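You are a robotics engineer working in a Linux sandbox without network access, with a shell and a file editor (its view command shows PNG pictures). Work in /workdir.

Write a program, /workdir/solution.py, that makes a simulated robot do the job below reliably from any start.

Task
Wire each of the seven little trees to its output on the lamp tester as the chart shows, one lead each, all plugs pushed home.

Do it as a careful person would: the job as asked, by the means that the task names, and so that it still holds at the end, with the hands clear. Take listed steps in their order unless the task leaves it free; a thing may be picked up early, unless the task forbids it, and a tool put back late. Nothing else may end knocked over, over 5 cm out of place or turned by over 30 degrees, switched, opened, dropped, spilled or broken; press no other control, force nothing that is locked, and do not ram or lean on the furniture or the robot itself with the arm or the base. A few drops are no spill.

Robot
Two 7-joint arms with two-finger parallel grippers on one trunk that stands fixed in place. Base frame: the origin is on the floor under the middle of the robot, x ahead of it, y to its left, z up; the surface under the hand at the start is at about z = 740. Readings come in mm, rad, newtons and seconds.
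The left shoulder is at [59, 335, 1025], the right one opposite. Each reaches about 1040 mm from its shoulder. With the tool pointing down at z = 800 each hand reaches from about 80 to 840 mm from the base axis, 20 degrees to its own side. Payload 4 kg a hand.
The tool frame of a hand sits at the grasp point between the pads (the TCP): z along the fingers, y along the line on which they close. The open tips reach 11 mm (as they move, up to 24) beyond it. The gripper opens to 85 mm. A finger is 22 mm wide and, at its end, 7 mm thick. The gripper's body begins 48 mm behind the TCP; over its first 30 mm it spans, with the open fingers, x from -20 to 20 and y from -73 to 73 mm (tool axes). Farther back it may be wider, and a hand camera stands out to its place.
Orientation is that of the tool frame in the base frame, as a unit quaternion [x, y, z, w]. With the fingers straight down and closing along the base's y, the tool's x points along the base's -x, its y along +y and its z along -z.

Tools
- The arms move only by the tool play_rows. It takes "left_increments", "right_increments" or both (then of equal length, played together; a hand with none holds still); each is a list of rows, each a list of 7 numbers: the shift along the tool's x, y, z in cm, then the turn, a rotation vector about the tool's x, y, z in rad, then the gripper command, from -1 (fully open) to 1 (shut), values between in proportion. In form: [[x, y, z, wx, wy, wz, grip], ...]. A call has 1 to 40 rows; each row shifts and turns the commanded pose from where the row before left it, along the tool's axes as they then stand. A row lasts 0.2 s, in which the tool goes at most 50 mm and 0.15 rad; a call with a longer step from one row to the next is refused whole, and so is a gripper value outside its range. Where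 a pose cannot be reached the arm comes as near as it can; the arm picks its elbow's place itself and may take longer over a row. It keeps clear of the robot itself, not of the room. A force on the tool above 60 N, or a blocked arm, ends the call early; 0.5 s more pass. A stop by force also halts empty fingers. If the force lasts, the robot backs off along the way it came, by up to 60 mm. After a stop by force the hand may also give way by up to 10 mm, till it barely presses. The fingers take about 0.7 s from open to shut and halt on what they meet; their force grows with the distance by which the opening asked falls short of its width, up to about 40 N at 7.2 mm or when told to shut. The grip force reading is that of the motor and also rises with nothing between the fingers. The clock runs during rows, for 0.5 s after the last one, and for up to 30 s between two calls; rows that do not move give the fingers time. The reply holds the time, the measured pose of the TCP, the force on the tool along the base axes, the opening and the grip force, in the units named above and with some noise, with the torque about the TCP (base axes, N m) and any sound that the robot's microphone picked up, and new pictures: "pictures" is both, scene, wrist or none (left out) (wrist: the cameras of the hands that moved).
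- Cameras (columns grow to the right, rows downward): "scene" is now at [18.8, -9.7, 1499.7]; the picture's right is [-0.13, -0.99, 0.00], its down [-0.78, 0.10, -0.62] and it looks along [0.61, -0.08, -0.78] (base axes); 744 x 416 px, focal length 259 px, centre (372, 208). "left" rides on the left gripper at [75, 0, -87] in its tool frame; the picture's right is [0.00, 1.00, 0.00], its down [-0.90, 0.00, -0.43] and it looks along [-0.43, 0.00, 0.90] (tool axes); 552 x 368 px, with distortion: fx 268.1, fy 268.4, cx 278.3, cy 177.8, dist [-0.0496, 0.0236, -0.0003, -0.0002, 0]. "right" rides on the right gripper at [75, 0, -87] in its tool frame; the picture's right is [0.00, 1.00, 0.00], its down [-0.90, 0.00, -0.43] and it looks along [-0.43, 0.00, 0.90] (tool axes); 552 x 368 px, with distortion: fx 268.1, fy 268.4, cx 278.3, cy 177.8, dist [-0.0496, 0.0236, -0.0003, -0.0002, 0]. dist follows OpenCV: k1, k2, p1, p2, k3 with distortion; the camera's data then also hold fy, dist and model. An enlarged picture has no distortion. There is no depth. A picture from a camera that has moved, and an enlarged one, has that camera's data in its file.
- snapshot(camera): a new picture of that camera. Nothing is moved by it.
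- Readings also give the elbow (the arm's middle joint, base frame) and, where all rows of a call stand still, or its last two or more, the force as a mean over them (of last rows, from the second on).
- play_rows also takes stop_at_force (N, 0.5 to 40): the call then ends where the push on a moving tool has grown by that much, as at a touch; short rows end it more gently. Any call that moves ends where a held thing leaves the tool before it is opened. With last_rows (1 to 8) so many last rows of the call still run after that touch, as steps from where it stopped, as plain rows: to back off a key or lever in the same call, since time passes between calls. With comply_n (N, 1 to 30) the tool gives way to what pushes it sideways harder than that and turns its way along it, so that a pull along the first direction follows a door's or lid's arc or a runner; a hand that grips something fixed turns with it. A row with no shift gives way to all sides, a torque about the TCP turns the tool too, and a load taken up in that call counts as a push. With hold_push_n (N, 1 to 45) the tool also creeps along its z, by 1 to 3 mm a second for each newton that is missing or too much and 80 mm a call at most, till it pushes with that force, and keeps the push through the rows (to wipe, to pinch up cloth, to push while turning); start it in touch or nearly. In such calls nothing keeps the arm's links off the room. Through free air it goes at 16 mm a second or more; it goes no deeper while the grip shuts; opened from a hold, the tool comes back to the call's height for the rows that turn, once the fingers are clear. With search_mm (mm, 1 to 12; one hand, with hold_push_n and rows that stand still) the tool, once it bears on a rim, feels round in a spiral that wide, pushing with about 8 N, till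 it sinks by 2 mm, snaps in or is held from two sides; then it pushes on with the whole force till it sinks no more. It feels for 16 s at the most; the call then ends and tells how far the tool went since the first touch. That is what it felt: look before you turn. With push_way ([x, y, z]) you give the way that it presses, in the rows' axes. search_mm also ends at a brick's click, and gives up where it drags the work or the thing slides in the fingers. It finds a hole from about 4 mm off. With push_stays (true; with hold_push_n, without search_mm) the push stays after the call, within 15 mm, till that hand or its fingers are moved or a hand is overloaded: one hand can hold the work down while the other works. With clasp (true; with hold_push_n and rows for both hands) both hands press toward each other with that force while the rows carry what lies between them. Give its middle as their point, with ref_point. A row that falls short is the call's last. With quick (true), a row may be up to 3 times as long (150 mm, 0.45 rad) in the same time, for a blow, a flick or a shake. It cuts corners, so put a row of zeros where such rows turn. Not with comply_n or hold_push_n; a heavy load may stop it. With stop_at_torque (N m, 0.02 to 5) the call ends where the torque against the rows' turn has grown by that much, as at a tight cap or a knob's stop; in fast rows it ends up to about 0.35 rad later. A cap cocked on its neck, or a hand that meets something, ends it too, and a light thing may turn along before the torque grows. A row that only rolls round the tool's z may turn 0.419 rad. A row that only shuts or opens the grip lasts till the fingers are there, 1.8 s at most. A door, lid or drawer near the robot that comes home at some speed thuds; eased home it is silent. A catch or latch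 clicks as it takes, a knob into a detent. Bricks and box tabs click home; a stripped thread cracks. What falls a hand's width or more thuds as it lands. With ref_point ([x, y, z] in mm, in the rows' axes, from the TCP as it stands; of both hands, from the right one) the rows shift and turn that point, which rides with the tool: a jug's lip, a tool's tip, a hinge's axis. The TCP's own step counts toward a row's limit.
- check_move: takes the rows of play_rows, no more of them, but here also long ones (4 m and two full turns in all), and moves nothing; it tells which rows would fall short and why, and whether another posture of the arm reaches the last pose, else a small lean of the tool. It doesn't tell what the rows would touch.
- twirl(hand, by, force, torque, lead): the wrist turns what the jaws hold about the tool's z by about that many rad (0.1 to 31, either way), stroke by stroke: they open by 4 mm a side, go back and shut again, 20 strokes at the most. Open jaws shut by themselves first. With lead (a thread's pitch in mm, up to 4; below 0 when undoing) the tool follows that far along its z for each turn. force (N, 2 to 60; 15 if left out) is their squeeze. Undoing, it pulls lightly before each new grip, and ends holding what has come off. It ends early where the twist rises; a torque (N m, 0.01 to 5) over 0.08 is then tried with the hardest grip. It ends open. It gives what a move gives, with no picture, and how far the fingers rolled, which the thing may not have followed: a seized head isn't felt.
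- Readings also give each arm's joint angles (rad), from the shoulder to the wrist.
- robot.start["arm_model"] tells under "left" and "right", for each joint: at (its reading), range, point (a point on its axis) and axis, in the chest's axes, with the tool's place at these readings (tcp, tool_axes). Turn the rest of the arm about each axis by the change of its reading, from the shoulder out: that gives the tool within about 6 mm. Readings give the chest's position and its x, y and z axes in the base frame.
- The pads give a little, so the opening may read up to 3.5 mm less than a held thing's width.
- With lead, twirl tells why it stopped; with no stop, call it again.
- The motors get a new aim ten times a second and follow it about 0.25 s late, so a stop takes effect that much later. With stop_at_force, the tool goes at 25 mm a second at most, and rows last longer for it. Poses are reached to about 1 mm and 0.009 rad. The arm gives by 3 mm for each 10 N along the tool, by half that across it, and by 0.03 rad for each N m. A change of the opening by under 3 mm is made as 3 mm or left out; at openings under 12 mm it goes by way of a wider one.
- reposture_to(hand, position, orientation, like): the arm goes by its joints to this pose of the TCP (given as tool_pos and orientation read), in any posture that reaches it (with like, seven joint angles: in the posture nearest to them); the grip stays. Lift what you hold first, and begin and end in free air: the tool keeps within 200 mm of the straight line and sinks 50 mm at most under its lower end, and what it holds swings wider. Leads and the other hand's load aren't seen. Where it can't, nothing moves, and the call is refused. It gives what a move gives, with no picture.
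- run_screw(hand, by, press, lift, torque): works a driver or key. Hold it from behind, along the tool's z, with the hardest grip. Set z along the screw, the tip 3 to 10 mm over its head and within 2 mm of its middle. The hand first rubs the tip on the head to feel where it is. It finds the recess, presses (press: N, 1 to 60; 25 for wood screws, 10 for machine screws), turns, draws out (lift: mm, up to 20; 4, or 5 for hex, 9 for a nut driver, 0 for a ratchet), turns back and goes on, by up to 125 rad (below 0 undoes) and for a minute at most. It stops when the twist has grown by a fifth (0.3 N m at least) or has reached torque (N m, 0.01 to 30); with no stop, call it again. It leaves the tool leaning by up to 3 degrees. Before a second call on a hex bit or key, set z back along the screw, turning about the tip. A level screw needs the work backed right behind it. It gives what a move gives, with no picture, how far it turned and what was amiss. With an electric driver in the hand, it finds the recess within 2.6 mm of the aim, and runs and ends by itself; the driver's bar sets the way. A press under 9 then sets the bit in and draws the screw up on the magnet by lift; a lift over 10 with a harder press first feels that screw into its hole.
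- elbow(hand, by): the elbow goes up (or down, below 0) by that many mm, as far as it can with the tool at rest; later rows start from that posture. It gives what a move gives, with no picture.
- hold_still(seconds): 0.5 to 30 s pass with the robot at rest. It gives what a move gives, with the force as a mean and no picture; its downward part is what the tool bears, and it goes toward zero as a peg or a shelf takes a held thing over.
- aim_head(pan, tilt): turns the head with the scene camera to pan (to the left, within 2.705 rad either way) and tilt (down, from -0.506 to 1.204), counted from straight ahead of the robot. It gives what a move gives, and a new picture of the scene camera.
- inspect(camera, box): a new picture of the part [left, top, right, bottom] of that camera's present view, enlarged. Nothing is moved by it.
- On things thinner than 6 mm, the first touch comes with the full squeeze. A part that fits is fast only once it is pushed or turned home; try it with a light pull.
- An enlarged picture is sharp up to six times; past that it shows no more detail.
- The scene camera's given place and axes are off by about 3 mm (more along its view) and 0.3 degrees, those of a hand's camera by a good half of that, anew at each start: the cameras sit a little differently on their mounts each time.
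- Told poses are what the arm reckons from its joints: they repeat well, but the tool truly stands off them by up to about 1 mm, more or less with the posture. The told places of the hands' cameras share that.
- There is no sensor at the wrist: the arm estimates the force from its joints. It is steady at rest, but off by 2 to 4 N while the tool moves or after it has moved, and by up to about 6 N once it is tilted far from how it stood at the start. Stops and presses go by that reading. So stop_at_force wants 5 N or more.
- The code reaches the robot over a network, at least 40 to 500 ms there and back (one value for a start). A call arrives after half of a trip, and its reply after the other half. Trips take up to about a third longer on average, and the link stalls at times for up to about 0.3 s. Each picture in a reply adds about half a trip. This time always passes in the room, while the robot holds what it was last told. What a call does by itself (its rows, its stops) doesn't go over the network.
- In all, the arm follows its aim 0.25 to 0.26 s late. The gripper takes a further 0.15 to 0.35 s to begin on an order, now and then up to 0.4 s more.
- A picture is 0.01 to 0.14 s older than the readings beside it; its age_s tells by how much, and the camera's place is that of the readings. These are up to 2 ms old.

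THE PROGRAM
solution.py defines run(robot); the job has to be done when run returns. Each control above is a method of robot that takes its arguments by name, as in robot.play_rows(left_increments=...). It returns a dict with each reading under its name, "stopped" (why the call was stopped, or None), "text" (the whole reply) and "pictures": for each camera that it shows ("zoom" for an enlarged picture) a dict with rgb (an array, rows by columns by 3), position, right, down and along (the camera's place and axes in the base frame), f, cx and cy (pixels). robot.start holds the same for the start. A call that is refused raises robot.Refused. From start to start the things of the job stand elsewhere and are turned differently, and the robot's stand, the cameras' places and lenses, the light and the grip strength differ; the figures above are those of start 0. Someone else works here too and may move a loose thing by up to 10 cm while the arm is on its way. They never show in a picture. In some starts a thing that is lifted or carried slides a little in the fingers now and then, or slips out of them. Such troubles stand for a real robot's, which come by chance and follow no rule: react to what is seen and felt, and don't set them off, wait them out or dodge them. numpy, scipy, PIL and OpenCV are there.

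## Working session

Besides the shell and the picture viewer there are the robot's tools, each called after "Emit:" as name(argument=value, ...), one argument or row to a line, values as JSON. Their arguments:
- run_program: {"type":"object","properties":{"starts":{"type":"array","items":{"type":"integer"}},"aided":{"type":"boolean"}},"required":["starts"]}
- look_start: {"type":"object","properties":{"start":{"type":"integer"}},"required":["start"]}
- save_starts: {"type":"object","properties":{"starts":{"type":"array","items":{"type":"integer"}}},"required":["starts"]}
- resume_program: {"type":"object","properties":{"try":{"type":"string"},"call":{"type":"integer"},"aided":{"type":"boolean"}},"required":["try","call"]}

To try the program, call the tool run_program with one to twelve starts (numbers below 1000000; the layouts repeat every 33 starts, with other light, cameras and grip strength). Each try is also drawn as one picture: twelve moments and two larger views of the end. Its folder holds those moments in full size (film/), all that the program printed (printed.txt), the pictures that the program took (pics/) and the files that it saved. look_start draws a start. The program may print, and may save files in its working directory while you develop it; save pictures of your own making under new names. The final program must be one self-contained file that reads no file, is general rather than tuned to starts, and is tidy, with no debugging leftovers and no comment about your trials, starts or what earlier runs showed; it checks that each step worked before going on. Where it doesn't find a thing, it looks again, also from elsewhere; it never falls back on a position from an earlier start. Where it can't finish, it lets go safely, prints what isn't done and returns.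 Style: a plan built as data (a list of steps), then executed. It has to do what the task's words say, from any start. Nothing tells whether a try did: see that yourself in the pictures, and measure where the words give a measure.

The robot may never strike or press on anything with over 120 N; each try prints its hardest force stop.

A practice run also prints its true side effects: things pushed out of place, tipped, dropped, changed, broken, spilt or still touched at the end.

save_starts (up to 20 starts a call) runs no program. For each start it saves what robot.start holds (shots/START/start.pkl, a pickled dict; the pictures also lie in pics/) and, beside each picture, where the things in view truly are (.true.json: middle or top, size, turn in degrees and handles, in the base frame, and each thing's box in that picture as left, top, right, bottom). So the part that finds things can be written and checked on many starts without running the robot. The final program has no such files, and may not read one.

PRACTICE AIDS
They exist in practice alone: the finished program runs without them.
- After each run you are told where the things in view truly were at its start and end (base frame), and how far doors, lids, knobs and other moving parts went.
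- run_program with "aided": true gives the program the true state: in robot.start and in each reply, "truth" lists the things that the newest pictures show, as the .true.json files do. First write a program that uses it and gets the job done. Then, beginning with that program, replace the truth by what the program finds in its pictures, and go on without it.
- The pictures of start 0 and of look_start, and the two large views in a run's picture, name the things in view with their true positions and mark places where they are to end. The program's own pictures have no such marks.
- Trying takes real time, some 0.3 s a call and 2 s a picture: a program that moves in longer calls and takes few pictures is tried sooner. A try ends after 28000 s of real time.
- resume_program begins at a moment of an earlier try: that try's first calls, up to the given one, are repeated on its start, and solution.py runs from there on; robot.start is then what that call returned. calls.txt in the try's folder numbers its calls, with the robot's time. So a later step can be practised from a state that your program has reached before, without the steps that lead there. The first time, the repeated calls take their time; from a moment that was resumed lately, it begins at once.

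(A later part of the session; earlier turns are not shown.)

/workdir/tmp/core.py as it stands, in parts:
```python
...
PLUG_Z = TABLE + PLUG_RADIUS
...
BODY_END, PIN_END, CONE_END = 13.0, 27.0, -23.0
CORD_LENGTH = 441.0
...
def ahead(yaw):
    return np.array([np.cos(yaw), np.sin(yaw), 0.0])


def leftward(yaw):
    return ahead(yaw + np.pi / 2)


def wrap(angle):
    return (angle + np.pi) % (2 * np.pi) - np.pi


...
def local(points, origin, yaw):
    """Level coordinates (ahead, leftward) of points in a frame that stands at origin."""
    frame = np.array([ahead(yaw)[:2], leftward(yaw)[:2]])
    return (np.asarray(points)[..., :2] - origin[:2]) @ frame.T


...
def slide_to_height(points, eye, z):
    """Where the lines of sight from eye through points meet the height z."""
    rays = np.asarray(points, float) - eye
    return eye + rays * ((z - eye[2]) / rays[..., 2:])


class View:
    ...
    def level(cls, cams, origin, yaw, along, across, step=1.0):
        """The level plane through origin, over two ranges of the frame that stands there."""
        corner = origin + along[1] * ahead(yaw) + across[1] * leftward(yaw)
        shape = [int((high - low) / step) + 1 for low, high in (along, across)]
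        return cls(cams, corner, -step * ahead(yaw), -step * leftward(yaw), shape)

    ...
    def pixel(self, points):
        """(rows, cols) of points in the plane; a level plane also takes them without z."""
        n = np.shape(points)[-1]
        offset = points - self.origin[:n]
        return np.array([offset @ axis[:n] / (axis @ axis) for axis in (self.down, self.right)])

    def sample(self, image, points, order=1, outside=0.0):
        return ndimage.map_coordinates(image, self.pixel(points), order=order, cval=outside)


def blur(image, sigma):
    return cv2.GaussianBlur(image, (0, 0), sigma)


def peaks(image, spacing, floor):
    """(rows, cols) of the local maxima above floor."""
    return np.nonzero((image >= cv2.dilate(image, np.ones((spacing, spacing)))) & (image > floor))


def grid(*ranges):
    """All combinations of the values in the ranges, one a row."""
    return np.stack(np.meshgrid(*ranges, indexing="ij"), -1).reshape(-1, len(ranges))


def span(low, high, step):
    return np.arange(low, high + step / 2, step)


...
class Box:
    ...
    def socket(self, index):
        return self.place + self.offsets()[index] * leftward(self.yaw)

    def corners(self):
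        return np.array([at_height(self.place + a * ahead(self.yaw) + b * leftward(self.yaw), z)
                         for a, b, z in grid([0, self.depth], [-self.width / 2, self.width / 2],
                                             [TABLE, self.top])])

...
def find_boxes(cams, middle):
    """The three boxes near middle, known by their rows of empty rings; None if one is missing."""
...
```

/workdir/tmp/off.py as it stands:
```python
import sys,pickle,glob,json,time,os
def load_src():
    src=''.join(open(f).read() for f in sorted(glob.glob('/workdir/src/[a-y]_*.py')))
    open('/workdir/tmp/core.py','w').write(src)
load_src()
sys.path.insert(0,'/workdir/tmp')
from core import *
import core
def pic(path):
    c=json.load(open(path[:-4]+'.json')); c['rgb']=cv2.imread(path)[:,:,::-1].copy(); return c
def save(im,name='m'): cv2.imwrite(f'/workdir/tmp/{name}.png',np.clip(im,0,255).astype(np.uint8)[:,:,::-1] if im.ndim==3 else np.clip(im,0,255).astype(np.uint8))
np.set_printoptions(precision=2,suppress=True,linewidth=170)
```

View /workdir/tmp/m.png

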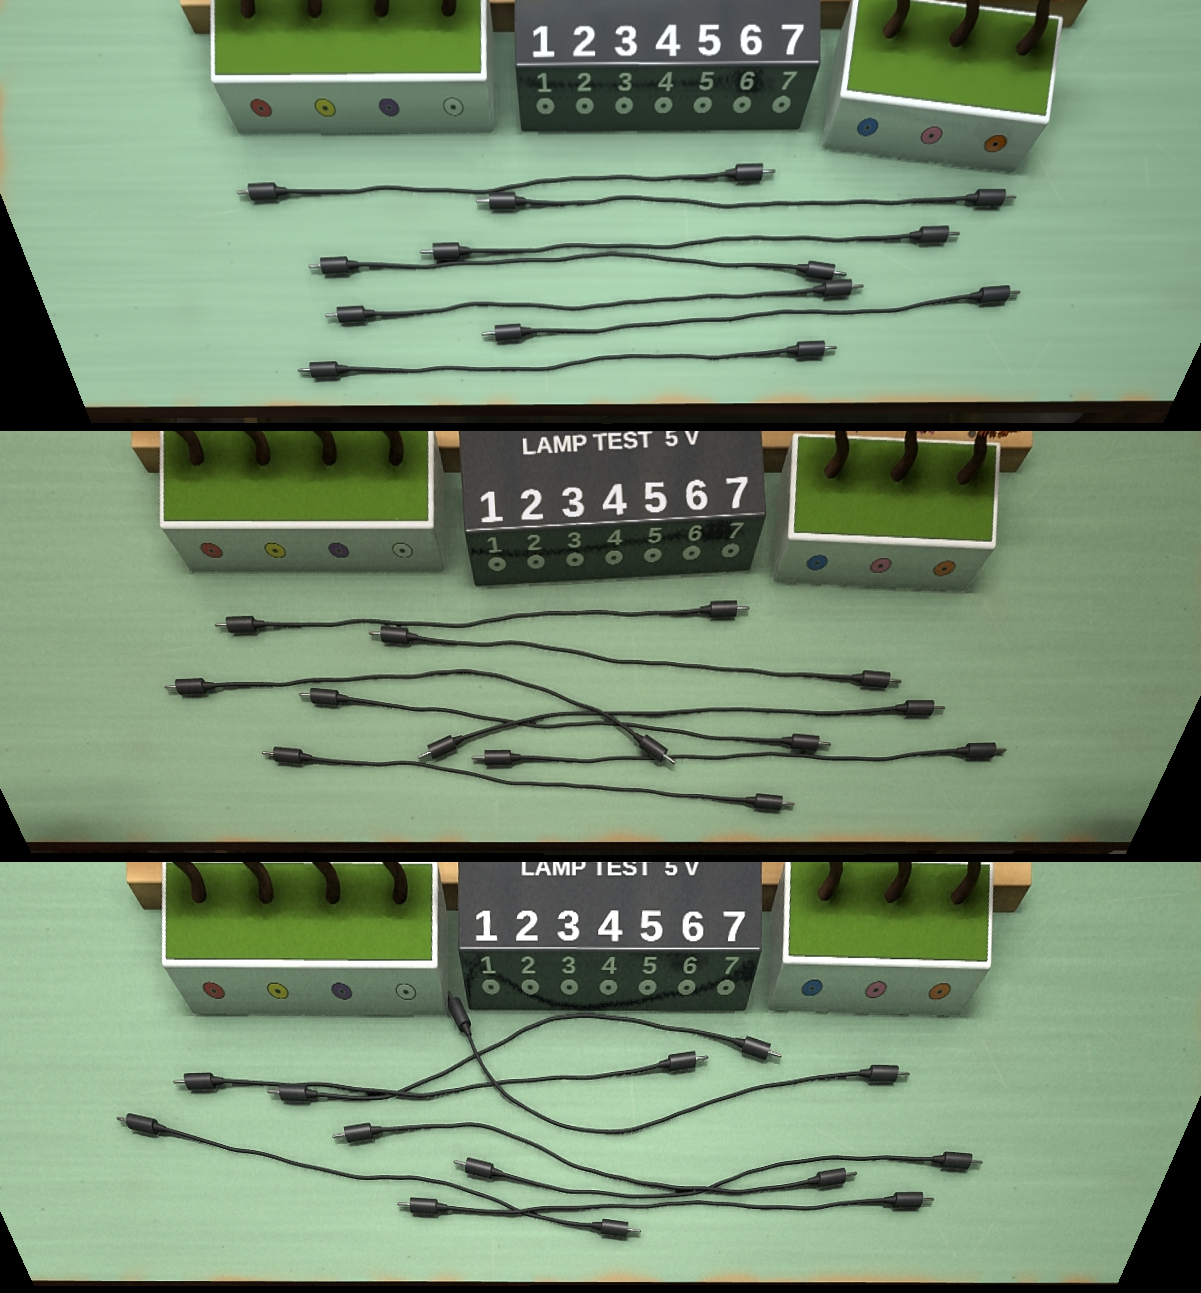

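```bash
cd /workdir && cat > src/c_leads.py <<'E'
# ---------------------------------------------------------------- plugs and cords

@dataclass(eq=False)
class Plug:
    """An end of a lead, loose on the table or in a socket."""
    place: np.ndarray
    yaw: float
    socket: Socket = None
    partner: "Plug" = None
    cord: np.ndarray = None
    sureness: float = 0.0

    def point(self, along, across=0.0):
        return (self.place + np.multiply.outer(along, ahead(self.yaw))
                + np.multiply.outer(across, leftward(self.yaw)))


class TableView(View):
    """The table from above, with maps of where it is hidden by cords and by plugs."""

    def __init__(self, *layout):
        super().__init__(*layout)
        self.step = np.linalg.norm(self.right)

    def mapped(self, boxes):
        behind = np.zeros(self.seen.shape, np.uint8)
        for box in boxes:
            outline = self.pixel(slide_to_height(box.corners(), self.eye, self.origin[2]))[::-1].T
            cv2.fillConvexPoly(behind, cv2.convexHull(np.int32(outline.round())), 1)
        red, green, blue = np.moveaxis(blur(self.rgb + 1, 0.6 / self.step), -1, 0)
        tint = green - (red + blue) / 2
        clear = self.seen & (behind == 0)
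        lit = clear & (green >= np.percentile(green[clear], 50))
        bare_tint, bare_green = (self.background(image) for image in (tint, green))
        bare_tint = np.maximum(bare_tint, 1)
        self.light = green / bare_green
        on_table = blur(np.float32(clear & (bare_tint > 0.2 * np.median(tint[lit]))), 1 / self.step)
        self.on_table = on_table > 0.5
        self.cords = np.clip(1 - tint / bare_tint, 0, 1) * np.clip(3.6 - 4 * self.light, 0, 1) * self.on_table
        self.grey = np.clip(1 - tint / green / np.median((tint / green)[lit]), 0, 1) * self.seen
        return self

    def background(self, image):
        size = int(27 / self.step) | 1
        filled = cv2.morphologyEx(blur(image, 1.5 / self.step), cv2.MORPH_CLOSE, np.ones((size, size)))
        return blur(filled, 2 / self.step)

    def outline(self, image, places, yaws, along, across):
        """The mean of a map over points of a plug's outline, for plugs at many places and yaws."""
        axis = np.stack([np.cos(yaws), np.sin(yaws), 0 * yaws], -1)
        side = np.cross(axis, places - self.eye)
        side /= np.linalg.norm(side, axis=-1, keepdims=True)
        a, b = grid(along, across).T[..., None]
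        points = places[:, None] + a * axis[:, None] + b * side[:, None]
        return self.sample(image, slide_to_height(points, self.eye, self.origin[2])).mean(-1)

    def body_fit(self, places, yaws):
        inside = self.outline(self.grey, places, yaws, span(-11, 11, 4.4), [-5.5, 0, 5.5])
        beside = self.outline(self.grey, places, yaws, span(-11, 11, 4.4), [-8.5, 8.5])
        beyond = self.outline(self.grey, places, yaws, [-19, -16, 16, 19], [-6, 6])
        ends = self.outline(self.grey, places, yaws, [-22, -18, 18, 22], [0])
        return inside - 0.5 * beside - 0.5 * beyond + 0.3 * (ends - 1)

    def pin_fit(self, places, yaws):
        """How much the end ahead looks like a pin: bright, thin and without a cord."""
        return (self.outline(self.light * self.grey, places, yaws, span(17, 25, 2), [-1, 0, 1]) * 2
                - self.outline(self.cords, places, yaws, span(31, 43, 3), [0]) * 0.5)

    def plugs(self):
        """The loose plugs in the view."""
        solid = blur(self.grey * self.cords, 4.5 / self.step)
        found = []
        for place in self.place(*peaks(solid, int(9 / self.step) | 1, 0.42)):
            yaw = 0.0
            for shift, turn in ((4.0, np.pi / 2), (1.5, 0.2), (0.6, 0.06)):
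                tries = grid(*[np.linspace(-shift, shift, 5)] * 2, [0], np.linspace(-turn, turn, 13 if turn > 1 else 7))
                fits = self.body_fit(place + tries[:, :3], yaw + tries[:, 3])
                place, yaw = place + tries[fits.argmax(), :3], yaw + tries[fits.argmax(), 3]
            ways = wrap(np.array([yaw, yaw + np.pi]))
            pins = self.pin_fit(np.array([place, place]), ways)
            found.append((fits.max(), Plug(place, ways[pins.argmax()]), np.ptp(pins)))
        plugs = []
        for fit, plug, pin in sorted(found, key=lambda item: -item[0]):
            apart = [abs(local(plug.place, other.place, other.yaw)) / [24, 11] for other in plugs]
            if fit > 0.3 and all(gap.max() > 1 for gap in apart):
                plug.fit, plug.pin = fit, pin
                plugs.append(plug)
        return plugs


def seated_plug(socket):
    return Plug(socket.place - BODY_END * ahead(socket.box.yaw), socket.box.yaw, socket)


def follow_cords(view, plugs):
    """For each two plugs, the cost and course of the likeliest cord between them."""
    stride, turns = 7.0, np.array([0, -0.06, 0.06, -0.14, 0.14, -0.27, 0.27, -0.45, 0.45, -0.7, 0.7])
    astray = np.where(view.on_table, 3 * (1 - blur(view.cords, 0.8 / view.step) / 0.85).clip(0, 1) ** 2, 1.2)
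    tails = np.array([slide_to_height(plug.point(CONE_END), view.eye, view.origin[2]) for plug in plugs])
    tails = tails[:, 0] + 1j * tails[:, 1]
    yaws = np.array([plug.yaw for plug in plugs])
    seated = np.array([plug.socket is not None for plug in plugs], int)

    source, side = grid(np.arange(len(plugs)), np.arange(-4, 5)).T
    place = tails[source] + 1j * side * np.exp(1j * yaws[source])
    heading, cost = yaws[source] + np.pi, 0.05 * side ** 2
    history = [(place, source)]
    best = np.full((len(plugs), len(plugs)), np.inf)
    ends = {}
    for n in range(1, int((CORD_LENGTH + 90) / stride)):
        before = np.repeat(np.arange(len(place)), len(turns))
        turn = np.tile(turns, len(place))
        source, heading = source[before], heading[before] + turn
        move = stride * np.exp(1j * heading)
        place = place[before] + move
        cost = cost[before] + 9 * turn ** 2
        for point in (place, place - move / 2):
            cost += view.sample(astray, np.stack([point.real, point.imag], -1), outside=1.2) / 2
        least = np.full(len(plugs), np.inf)
        np.minimum.at(least, source, cost)
        keep = np.flatnonzero(cost < least[source] + 9)
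        keep = keep[np.argsort(cost[keep])]
        cell = np.int64([source[keep], place[keep].real / 3, place[keep].imag / 2.5, heading[keep] / 0.2]).T
        keep = keep[np.unique(cell @ [1 << 48, 1 << 32, 1 << 16, 1], return_index=True)[1]]
        keep = keep[np.argsort(cost[keep] - least[source[keep]])[:250 * len(plugs)]]
        source, place, heading, cost = source[keep], place[keep], heading[keep], cost[keep]
        history.append((place, before[keep]))

        gap = (tails - place[:, None]) * np.exp(-1j * yaws)
        for k, target in np.argwhere((abs(gap.real) <= stride) & (abs(gap.imag) < 7)):
            raised = seated[source[k]] + seated[target]
            excess = n * stride + gap[k, target].real - (CORD_LENGTH - 3 + 15 * raised)
            total = (cost[k] + 0.1 * gap[k, target].imag ** 2 + 9 * wrap(heading[k] - yaws[target]) ** 2
                     + 0.5 * (excess / (6 + 5 * raised)) ** 2)
            if total < best[source[k], target]:
                best[source[k], target], ends[source[k], target] = total, (n, k, excess)

    courses = {}
    for pair, (n, k, excess) in ends.items():
        course = []
        for place, before in history[n::-1]:
            course.append([place[k].real, place[k].imag])
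            k = before[k]
        courses[pair] = np.array(course[::-1])
        EXCESS[pair] = excess
    return best, courses

EXCESS = {}

def cheapest_pairing(costs, alone):
    """The cheapest way to pair the ends, where an end left alone costs so much: (cost, pairs)."""
    @lru_cache(maxsize=None)
    def solve(rest):
        if not rest:
            return 0.0, ()
        options = [(solve(rest[1:])[0] + alone, solve(rest[1:])[1])]
        for k, other in enumerate(rest[1:], 1):
            if costs[rest[0], other] < 2 * alone:
                cost, pairs = solve(rest[1:k] + rest[k + 1:])
                options.append((cost + costs[rest[0], other], pairs + ((rest[0], other),)))
        return min(options)

    return solve(tuple(range(len(costs))))


def pair_plugs(view, plugs, known):
    """Give each plug its partner, its cord and how sure that is. known: sockets wired together."""
    if not plugs:
        return
    one_way, courses = follow_cords(view, plugs)
    costs = np.minimum(one_way, one_way.T)
    np.fill_diagonal(costs, np.inf)
    index = {plug.socket: k for k, plug in enumerate(plugs) if plug.socket}
    for i, j in combinations(index.values(), 2):
        costs[i, j] = costs[j, i] = np.inf
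    for i, j in ((index[a], index[b]) for a, b in known if a in index and b in index):
        costs[[i, j]] = costs[:, [i, j]] = np.inf
        costs[i, j] = costs[j, i] = 0
    total, pairs = cheapest_pairing(costs, 22.0)
    for i, j in pairs:
        without = costs.copy()
        without[i, j] = without[j, i] = np.inf
        sureness = cheapest_pairing(without, 22.0)[0] - total
        if one_way[j, i] < one_way[i, j]:
            i, j = j, i
        course = courses.get((i, j))
        for plug, partner, order in ((plugs[i], plugs[j], 1), (plugs[j], plugs[i], -1)):
            plug.partner, plug.sureness = partner, sureness
            plug.cord = None if course is None else course[::order]
            plug.cost, plug.excess = one_way[i, j], EXCESS.get((i, j))


E
cd tmp && cat > draw.py <<'E'
import numpy as np, cv2
def draw(view, plugs, base=None):
    im=np.ascontiguousarray(np.clip(view.rgb if base is None else base,0,255).astype(np.uint8))
    cols=[(255,0,0),(0,0,255),(255,0,255),(255,140,0),(0,200,255),(255,255,0),(140,0,200),(255,255,255)]*3
    px=lambda p: tuple(int(round(v)) for v in view.pixel(np.asarray(p)[:2])[::-1])
    done=set(); n=0
    for k,p in enumerate(plugs):
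        if p.cord is not None and id(p) not in done:
            done.add(id(p.partner)); cv2.polylines(im,[np.int32(view.pixel(p.cord)[::-1].T.round())],False,cols[n],1,cv2.LINE_AA); n+=1
        cv2.line(im,px(p.point(0.)),px(p.point(34.)),(255,60,60),1,cv2.LINE_AA); cv2.circle(im,px(p.place),2,(0,255,0),-1)
        cv2.putText(im,'%d:%.0f'%(k,p.sureness),px(p.point(20.)+[14,10,0]),0,.4,(0,0,120),1,cv2.LINE_AA)
    return im
E
cat > t4.py <<'E'
from off import *
from draw import draw
ims=[]
for i,x in ((0,696),(1,664),(2,612),(7,652),(13,604),(18,660)):
    s=pickle.load(open(f'/workdir/runs/008_start{i}/survey.pkl','rb')); cams=[s['z0'],s['z1']]
    B=find_boxes(cams,np.array([x,-20,0.]))
    t=time.time()
    v=TableView.level(cams,np.array([x,-20,PLUG_Z]),0.,(-310,60),(-560,560)).mapped(B); t1=time.time()
    P=v.plugs(); t2=time.time(); pair_plugs(v,P,[]); print(i,len(P),'%.2f %.2f %.2f'%(t1-t,t2-t1,time.time()-t2))
    print(np.array([[p.fit,p.pin,getattr(p,'cost',-1),getattr(p,'excess',-1),p.sureness] for p in P]).T)
    ims.append(draw(v,P))
save(np.hstack([np.vstack(ims[:3]),np.vstack(ims[3:])]))
save(np.vstack([v.grey*255,v.cords*255,v.on_table*255]),'o')
E
python t4.py
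```

```text
0 14 0.10 0.12 0.91
[[ 0.44  0.43  0.43  0.42  0.42  0.42  0.41  0.41  0.41  0.4   0.4   0.39  0.38  0.36]
 [ 0.03  0.83  0.1   0.09  0.12  0.04  0.02  0.3   0.05  1.27  0.09  0.11  0.14  0.  ]
 [-1.   -1.   -1.   -1.   -1.    6.74  5.27 -1.   -1.   -1.   -1.    6.74 -1.    5.27]
 [-1.   -1.   -1.   -1.   -1.   12.68  5.08 -1.   -1.   -1.   -1.   12.68 -1.    5.08]
 [ 0.    0.    0.    0.    0.   37.26 38.73  0.    0.    0.    0.   37.26  0.   38.73]]
1 14 0.10 0.13 0.90
[[ 0.46  0.45  0.45  0.43  0.43  0.43  0.42  0.42  0.42  0.41  0.41  0.37  0.36  0.35]
 [ 0.08  0.06  0.48  0.07  0.72  0.07  0.02  0.08  0.83  0.87  0.5   0.04  0.47  0.02]
 [-1.   -1.    2.49 -1.   -1.   -1.   -1.    2.49 -1.    2.92  2.92 -1.   -1.   -1.  ]
 [-1.   -1.   -0.66 -1.   -1.   -1.   -1.   -0.66 -1.    0.74  0.74 -1.   -1.   -1.  ]
 [ 0.    0.   41.51  0.    0.    0.    0.   41.51  0.   41.08 41.08  0.    0.    0.  ]]
2 13 0.08 0.09 0.59
[[ 0.46  0.45  0.4   0.39  0.39  0.38  0.37  0.37  0.36  0.36  0.36  0.35  0.33]
 [ 0.7   0.14  0.09  0.77  0.04  0.11  0.87  0.34  0.09  0.19  0.27  0.02  0.22]
 [ 6.46 -1.    6.12  6.12 -1.   -1.    4.51 -1.    4.51  6.46 -1.   -1.   -1.  ]
 [ 7.82 -1.    8.37  8.37 -1.   -1.    5.14 -1.    5.14  7.82 -1.   -1.   -1.  ]
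 [37.54  0.   37.88 37.88  0.    0.    7.01  0.    7.01 37.54  0.    0.    0.  ]]
7 13 0.10 0.11 0.69
[[  0.5    0.47   0.46   0.44   0.43   0.43   0.42   0.41   0.41   0.41   0.39   0.39   0.38]
 [  0.62   0.49   0.62   0.05   0.01   0.48   0.66   0.01   0.28   0.75   0.79   0.08   0.11]
 [  4.81   5.92   4.81   5.24   3.3    3.62   5.24   3.62  40.63   3.3   40.63   5.92  -1.  ]
 [  2.53  -0.81   2.53   4.47   5.49   1.8    4.47   1.8  -52.42   5.49 -52.42  -0.81  -1.  ]
 [ 39.19  38.08  39.19  38.76  40.7   27.83  38.76  27.83   3.37  40.7    3.37  38.08   0.  ]]
13 14 0.08 0.07 0.55
[[ 0.49  0.48  0.47  0.47  0.46  0.46  0.45  0.44  0.43  0.43  0.42  0.42  0.41  0.38]
 [ 0.98  0.73  0.51  0.25  0.01  0.22  1.13  0.06  0.91  1.04  0.01  0.11  0.06  0.09]
 [ 4.5  -1.    4.76 -1.    4.76  5.04  4.41  7.11  7.11 -1.    5.04  4.41  4.5  -1.  ]
 [ 0.33 -1.    1.22 -1.    1.22  1.61 -2.61 -0.72 -0.72 -1.    1.61 -2.61  0.33 -1.  ]
 [39.5   0.   39.24  0.   39.24 38.96 39.59 36.89 36.89  0.   38.96 39.59 39.5   0.  ]]
18 14 0.08 0.09 0.75
[[ 0.49  0.48  0.48  0.47  0.46  0.45  0.44  0.44  0.43  0.43  0.43  0.41  0.4   0.39]
 [ 0.69  0.1   0.01  0.22  0.03  0.23  0.62  0.02  0.82  0.13  0.17  0.14  0.33  0.84]
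 [-1.   -1.   -1.   -1.   -1.   -1.    7.43 -1.   -1.   -1.   -1.   -1.   -1.    7.43]
 [-1.   -1.   -1.   -1.   -1.   -1.    1.23 -1.   -1.   -1.   -1.   -1.   -1.    1.23]
 [ 0.    0.    0.    0.    0.    0.   36.57  0.    0.    0.    0.    0.    0.   36.57]]
```

View /workdir/tmp/m.png

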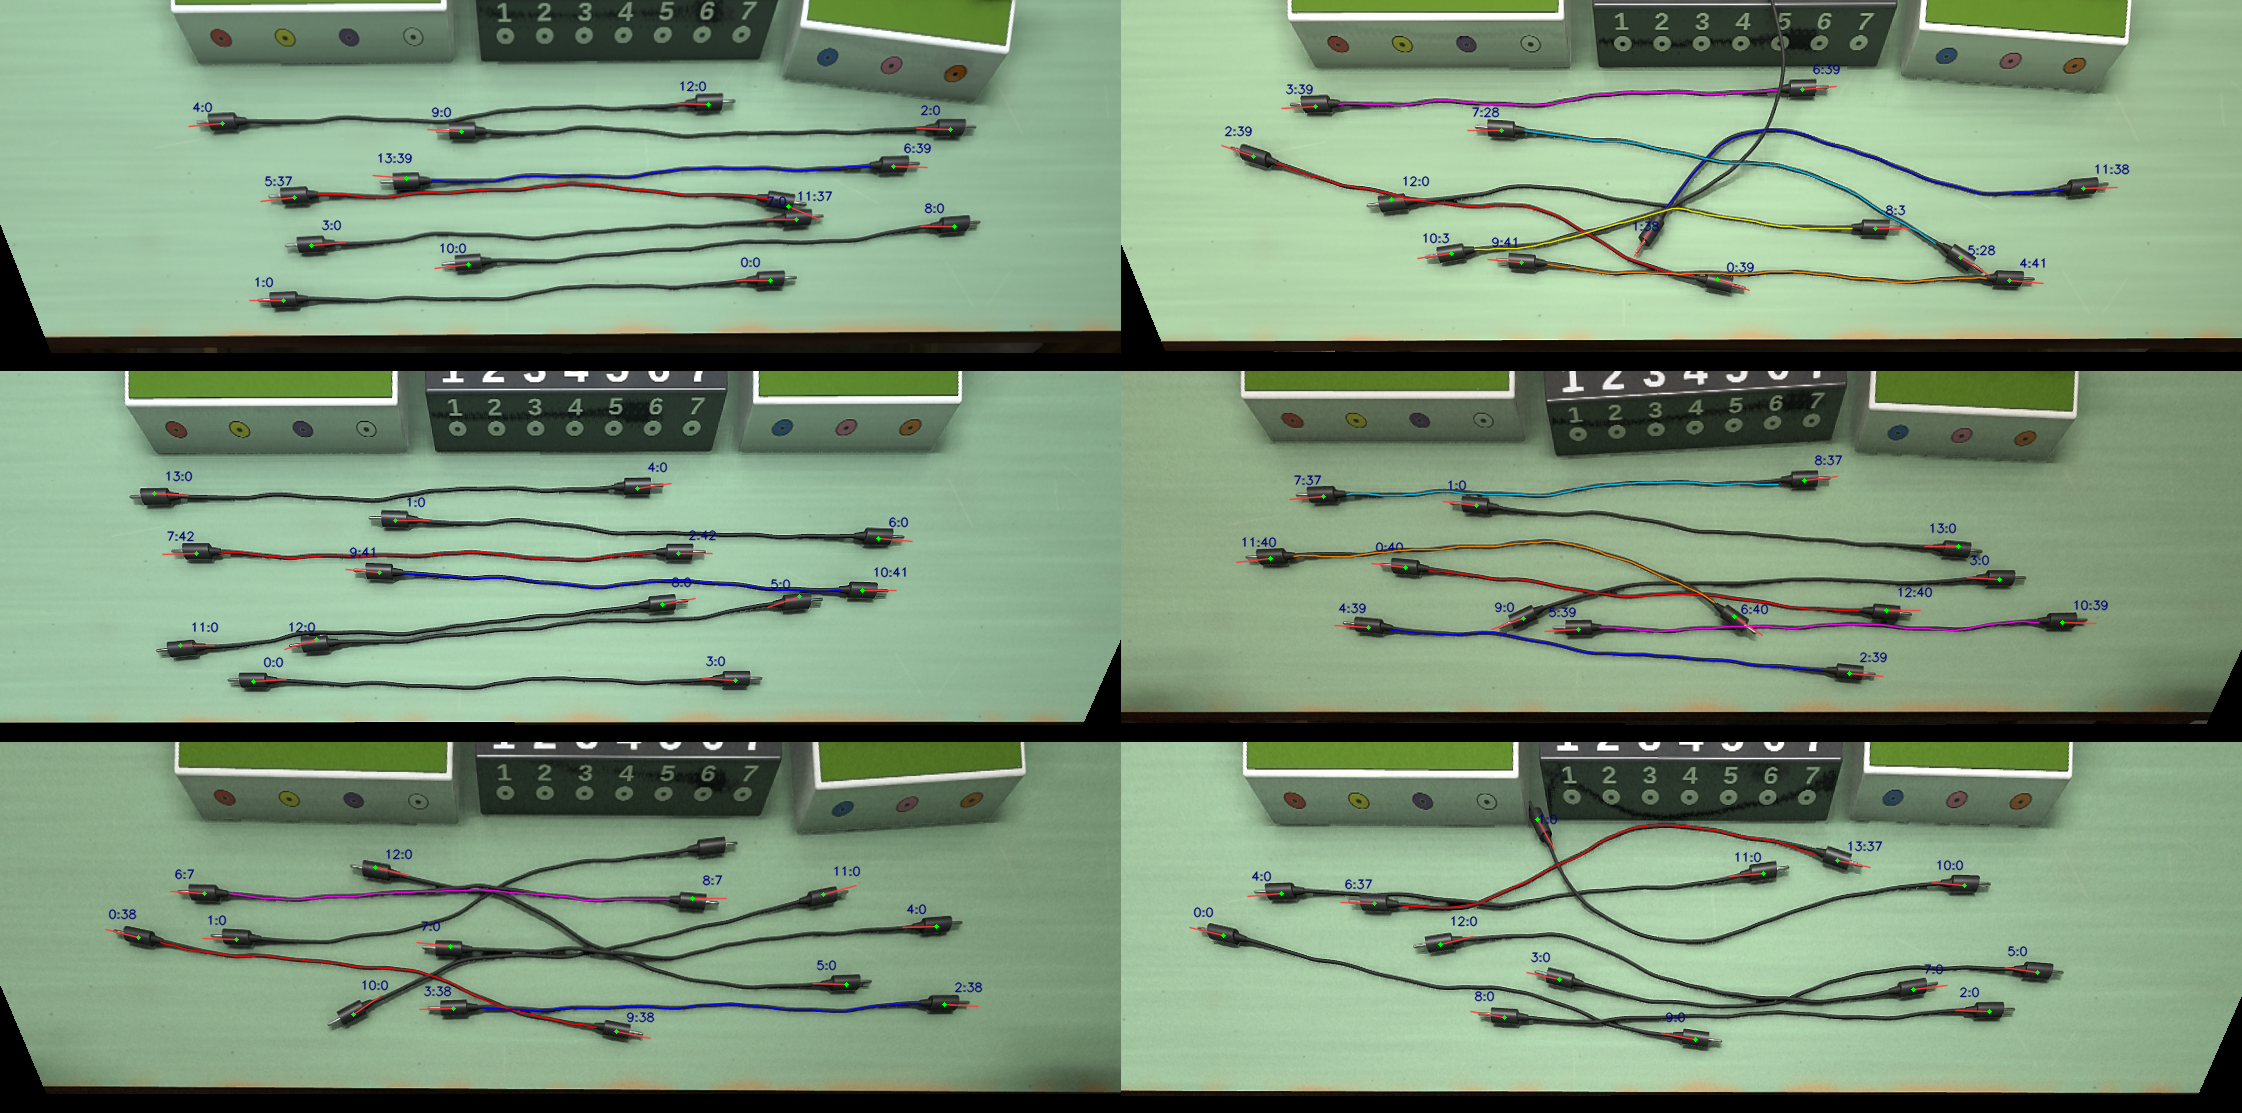

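```bash
cd /workdir/tmp && cat > t5.py <<'E'
from off import *
rows=[]
for i,x in ((0,696),(2,612),(13,604),(18,660)):
    s=pickle.load(open(f'/workdir/runs/008_start{i}/survey.pkl','rb')); cams=[s['z0'],s['z1']]
    B=find_boxes(cams,np.array([x,-20,0.]))
    v=TableView.level(cams,np.array([x,-20,PLUG_Z]),0.,(-310,60),(-560,560)).mapped(B)
    P=v.plugs()
    for p in [P[k] for k in (0,5,10)]:
        r,c=v.pixel(p.place).round().astype(int); sl=np.s_[r-16:r+17,c-45:c+46]
        g=lambda a: np.repeat(a[sl][...,None]*255,3,2)
        rows.append(np.hstack([v.rgb[sl],g(v.grey),g(v.cords),g(v.light)]))
save(cv2.resize(np.vstack(rows),None,fx=4,fy=4,interpolation=cv2.INTER_CUBIC))
E
python t5.py
```

```text
(no output)
```

View /workdir/tmp/m.png

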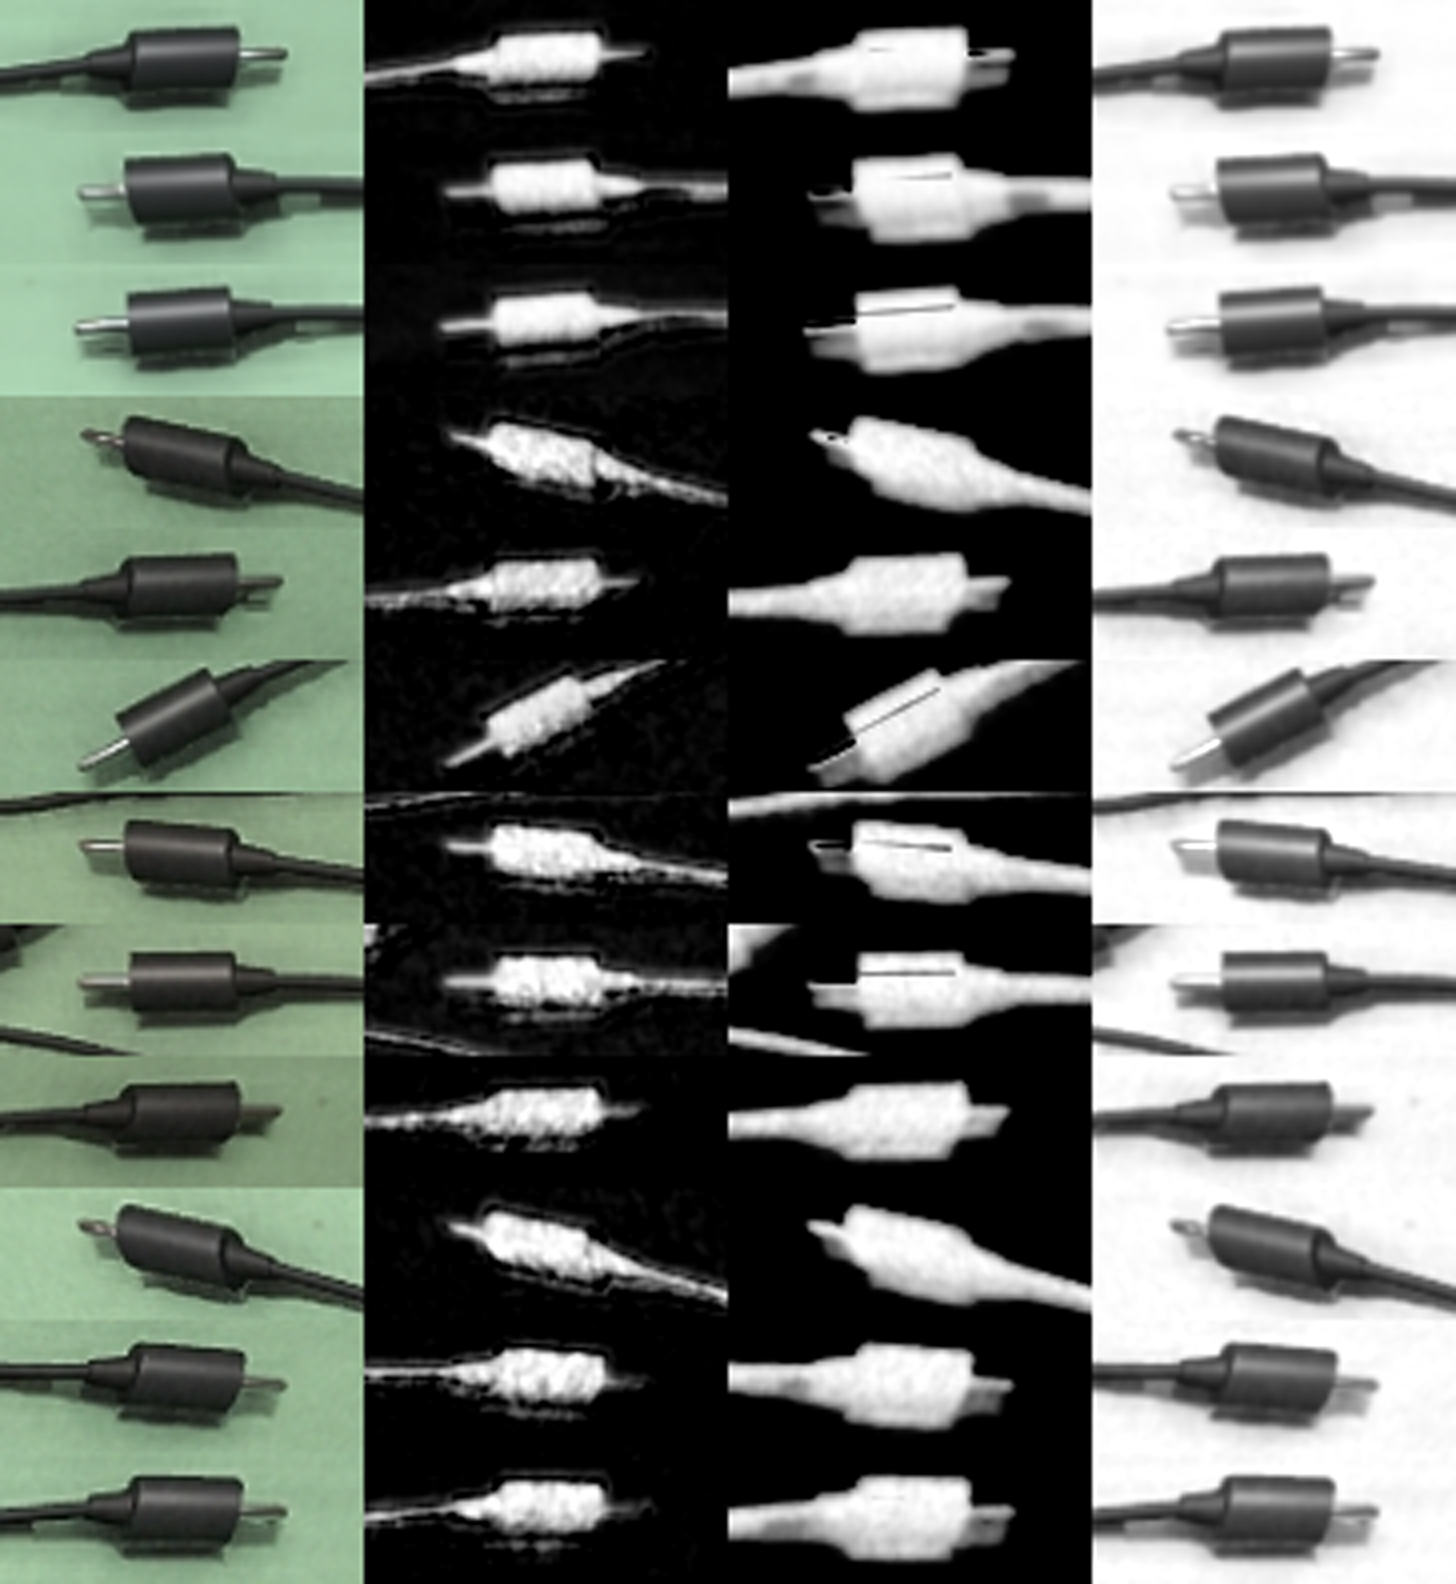

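```bash
cd /workdir && python - <<'E'
p='src/c_leads.py'; s=open(p).read()
a=s.index('    def body_fit'); b=s.index('    def plugs(self)')
s=s[:a]+'''    def body_fit(self, places, yaws):
        inside = self.outline(self.grey, places, yaws, span(-11, 11, 4.4), [-4.5, -1.5, 1.5, 4.5])
        beside = self.outline(self.grey, places, yaws, span(-11, 11, 4.4), [-7.5, 7.5])
        beyond = self.outline(self.grey, places, yaws, [-18, -15, 15, 18], [-5.5, 5.5])
        ends = self.outline(self.grey, places, yaws, [-22, -19, -16, 16, 19, 22], [0])
        return inside - 0.4 * beside - 0.4 * beyond + 0.3 * ends

    def pin_fit(self, places, yaws):
        """How much the end ahead looks like a pin: bright, thin and without a cord."""
        return (self.outline(self.light, places, yaws, span(17, 23, 2), [-1, 0, 1])
                - self.outline(self.grey, places, yaws, span(15, 19, 2), [-2, 2])
                - self.outline(self.cords, places, yaws, span(31, 43, 3), [-2, 0, 2]))

'''+s[b:]
s=s.replace("* np.clip(3.6 - 4 * self.light, 0, 1) * self.on_table","* self.on_table")
s=s.replace("solid = blur(self.grey * self.cords, 4.5 / self.step)","solid = blur(self.grey * self.cords * (self.light < 0.8), 4.5 / self.step)")
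s=s.replace("| 1, 0.42)","| 1, 0.33)")
open(p,'w').write(s)
E
cd tmp; python t4.py
```

```text
0 14 0.07 0.08 0.44
[[ 0.96  0.95  0.92  0.92  0.91  0.9   0.9   0.89  0.89  0.88  0.87  0.86  0.85  0.85]
 [ 1.33  1.37  1.04  1.33  1.27  0.88  1.26  1.2   1.2   1.44  1.23  1.37  1.31  1.21]
 [ 4.01  6.2   5.61  3.92  5.61  7.53  4.01  5.02  6.44  3.92  7.53  5.02  6.44  6.2 ]
 [ 3.85  4.57  5.04  3.89  5.04  5.99  3.85  6.28  4.4   3.89  5.99  6.28  4.4   4.57]
 [39.99 37.8  38.39 40.08 38.39 36.47 39.99 38.98 37.56 40.08 36.47 38.98 37.56 37.8 ]]
1 14 0.09 0.09 0.44
[[ 0.97  0.94  0.94  0.93  0.93  0.92  0.91  0.9   0.89  0.89  0.88  0.87  0.87  0.81]
 [ 1.38  1.28  1.01  1.45  1.11  1.37  1.2   1.19  1.31  1.34  1.04  1.08  0.95  0.52]
 [ 3.17  3.17  2.39  2.61  3.06  2.39  3.39  3.06  2.61  3.38  3.38  3.    3.    3.39]
 [ 1.16  1.16  0.56 -0.16  1.99  0.56  4.82  1.99 -0.16  2.26  2.26  0.12  0.12  4.82]
 [40.83 40.83 41.61 41.39 40.94 41.61 40.61 40.94 41.39 40.62 40.62 41.   41.   40.61]]
2 19 0.08 0.12 0.97
[[ 0.95  0.91  0.9   0.9   0.9   0.88  0.87  0.87  0.86  0.86  0.85  0.84  0.84  0.83  0.61  0.54  0.53  0.49  0.48]
 [ 1.31  1.41  1.41  1.49  1.47  1.3   1.26  1.25  1.18  1.7   1.15  1.14  1.19  1.03  0.27  0.39  0.39  0.07  0.01]
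 [ 5.78  4.27  5.    7.27  5.    4.65  5.    5.78  5.41  4.65  5.41  7.27  5.    4.27 -1.   -1.   -1.   -1.   -1.  ]
 [ 8.48  5.52  5.89  7.61  5.89  7.24  6.64  8.48  9.23  7.24  9.23  7.61  6.64  5.52 -1.   -1.   -1.   -1.   -1.  ]
 [38.22  8.6  16.91 16.91 16.91 39.35 11.42 38.22 11.42 39.35 11.42 16.91 11.42  8.6   0.    0.    0.    0.    0.  ]]
7 16 0.08 0.10 0.86
[[ 0.97  0.97  0.96  0.92  0.92  0.91  0.91  0.9   0.9   0.89  0.88  0.87  0.85  0.5   0.48  0.42]
 [ 0.9   0.44  1.34  1.14  1.15  1.29  1.15  1.36  0.66  1.22  1.22  0.95  1.45  0.46  0.48  0.93]
 [ 4.45  3.75  4.32 -1.    3.11  4.32  4.23  3.11  4.23  5.83  3.75  5.83  4.45 -1.   -1.   -1.  ]
 [-0.4   2.95  4.59 -1.    5.23  4.59  4.12  5.23  4.12  5.34  2.95  5.34 -0.4  -1.   -1.   -1.  ]
 [39.55 24.62 35.33  0.   40.89 35.33 37.06 40.89 37.06 38.17 24.62 38.17 39.55  0.    0.    0.  ]]
13 15 0.11 0.16 0.94
[[ 1.01  0.99  0.98  0.96  0.95  0.95  0.92  0.92  0.92  0.91  0.9   0.89  0.89  0.87  0.51]
 [ 1.33  1.37  1.44  1.27  1.36  1.45  1.32  1.08  0.76  1.47  1.2   1.37  1.19  0.84  0.31]
 [ 4.31  4.98  4.98  4.23  3.96  4.23  7.34  5.68  2.45  4.31  2.45  5.68  7.34  3.96 -1.  ]
 [-3.39  1.34  1.34  1.3  -2.5   1.3   0.29  1.41 -0.81 -3.39 -0.81  1.41  0.29 -2.5  -1.  ]
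 [39.69 39.02 39.02 39.77 40.04 39.77 36.66 38.32 41.55 39.69 41.55 38.32 36.66 40.04  0.  ]]
18 17 0.11 0.20 1.15
[[ 0.97  0.95  0.94  0.93  0.93  0.92  0.92  0.92  0.91  0.91  0.9   0.88  0.87  0.84  0.58  0.56  0.49]
 [ 1.17  1.28  1.2   1.22  1.32  1.08  0.98  1.21  1.19  1.31  1.38  1.28  1.1   1.09  0.06  0.15  0.47]
 [ 4.49  3.74  6.36  2.84  4.49  3.44  6.58  3.44  6.58  2.84  3.06  3.74  3.06  6.36 -1.   -1.   -1.  ]
 [ 3.55  3.18  9.26  3.5   3.55  3.66  1.42  3.66  1.42  3.5   4.4   3.18  4.4   9.26 -1.   -1.   -1.  ]
 [39.51 40.26 37.64 41.16 39.51 40.56 37.42 40.56 37.42 41.16 32.33 40.26 32.33 37.64  0.    0.    0.  ]]
```

View /workdir/tmp/m.png

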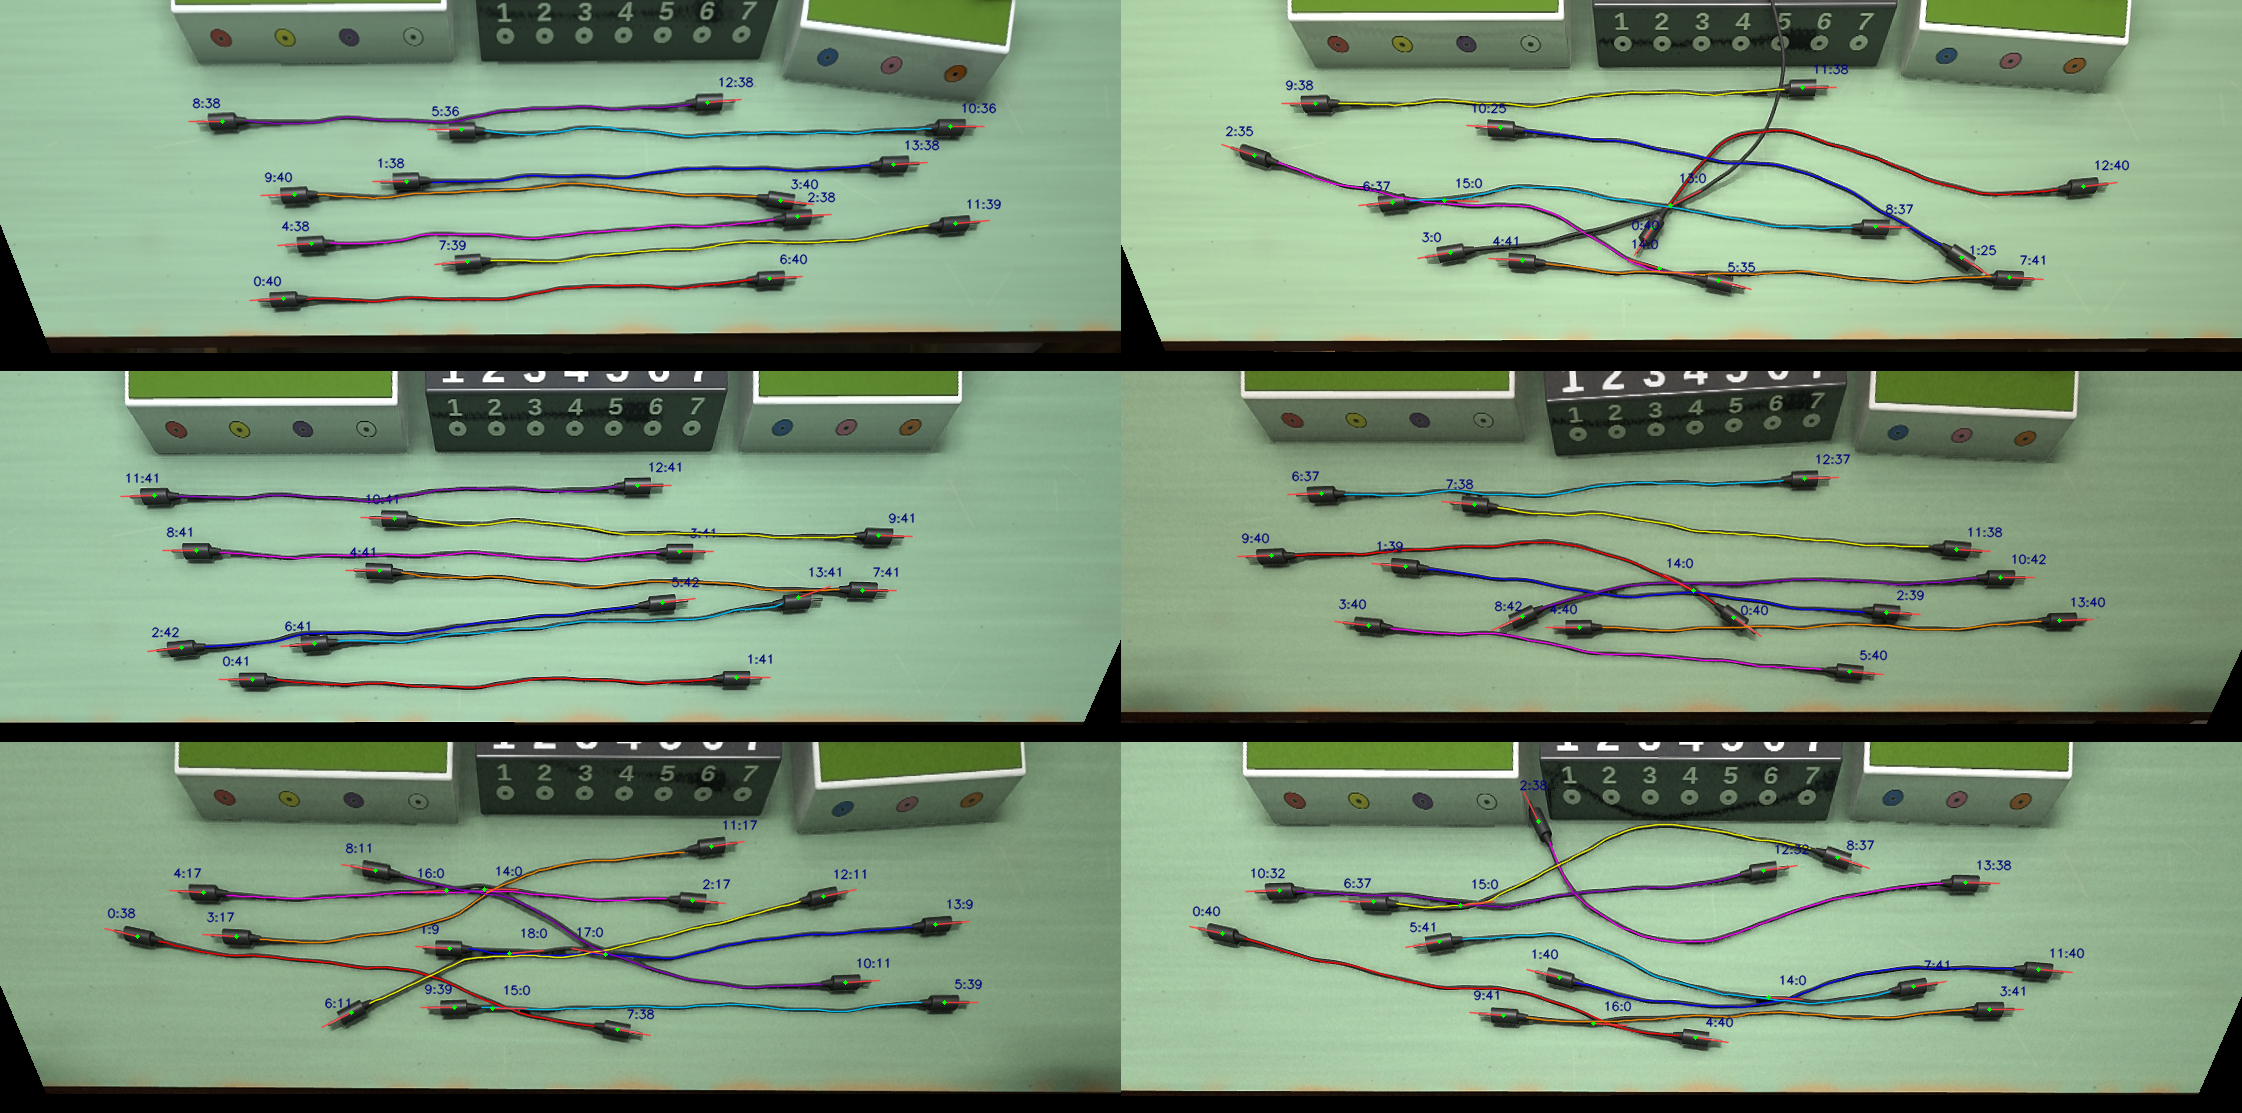

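```bash
cd /workdir && sed -i 's/if fit > 0.3 and all/if fit > 0.68 and all/; s/(CORD_LENGTH - 3 + 15 \* raised)/(CORD_LENGTH + 15 * raised)/' src/c_leads.py && ls runs/005_start0 runs/005_start0/pics runs/003_start0 runs/007_start0/pics && cat runs/005_start0/calls.txt | cut -c1-150 && cat tmp/show.py
```

```text
runs/003_start0:
calls.txt
film
film.png
pics
printed.txt
s0.pkl
s1.pkl
s10.pkl
s2.pkl
s3.pkl
s4.pkl
s5.pkl
s6.pkl
s7.pkl
s8.pkl
s9.pkl
solution.py

runs/005_start0:
a1.pkl
a2.pkl
a3.pkl
a4.pkl
a5.pkl
calls.txt
film
film.png
pics
printed.txt
solution.py

runs/005_start0/pics:
000_left.json
000_left.png
000_right.json
000_right.png
000_scene.json
000_scene.png
001_left.json
001_left.png
001_right.json
001_right.png
002_left.json
002_left.png
002_right.json
002_right.png
007_left.json
007_left.png
007_right.json
007_right.png
007_scene.json
007_scene.png
008_zoom.json
008_zoom.png
009_left.json
009_left.png
009_right.json
009_right.png
009_scene.json
009_scene.png
010_left.json
010_left.png
010_right.json
010_right.png
010_scene.json
010_scene.png
011_zoom.json
011_zoom.png
012_zoom.json
012_zoom.png
013_zoom.json
013_zoom.png

runs/007_start0/pics:
013_left.json
013_left.png
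013_right.json
013_right.png
013_scene.json
013_scene.png
018_zoom.json
018_zoom.png
024_zoom.json
024_zoom.png
025_zoom.json
025_zoom.png
1 3.3 s play_rows
2 4.9 s play_rows
3 7.4 s play_rows
4 8.6 s play_rows
5 10.6 s play_rows
6 11.9 s play_rows
7 12.6 s inspect
8 16.1 s play_rows
9 17.9 s play_rows
10 18.6 s inspect
11 19.0 s inspect
12 19.4 s inspect
import sys,cv2,numpy as np
# show.py cols file...
cols=int(sys.argv[1]); ims=[cv2.imread(f) for f in sys.argv[2:]]
H=max(i.shape[0] for i in ims); W=max(i.shape[1] for i in ims)
out=np.zeros((H*((len(ims)+cols-1)//cols),W*cols,3),np.uint8)
for k,i in enumerate(ims):
    i=i.copy(); cv2.putText(i,sys.argv[2+k].split('/')[-1][:-4],(3,14),0,.5,(0,0,255),1)
    out[k//cols*H:k//cols*H+i.shape[0],k%cols*W:k%cols*W+i.shape[1]]=i
cv2.imwrite('/workdir/tmp/m.png',out)
```

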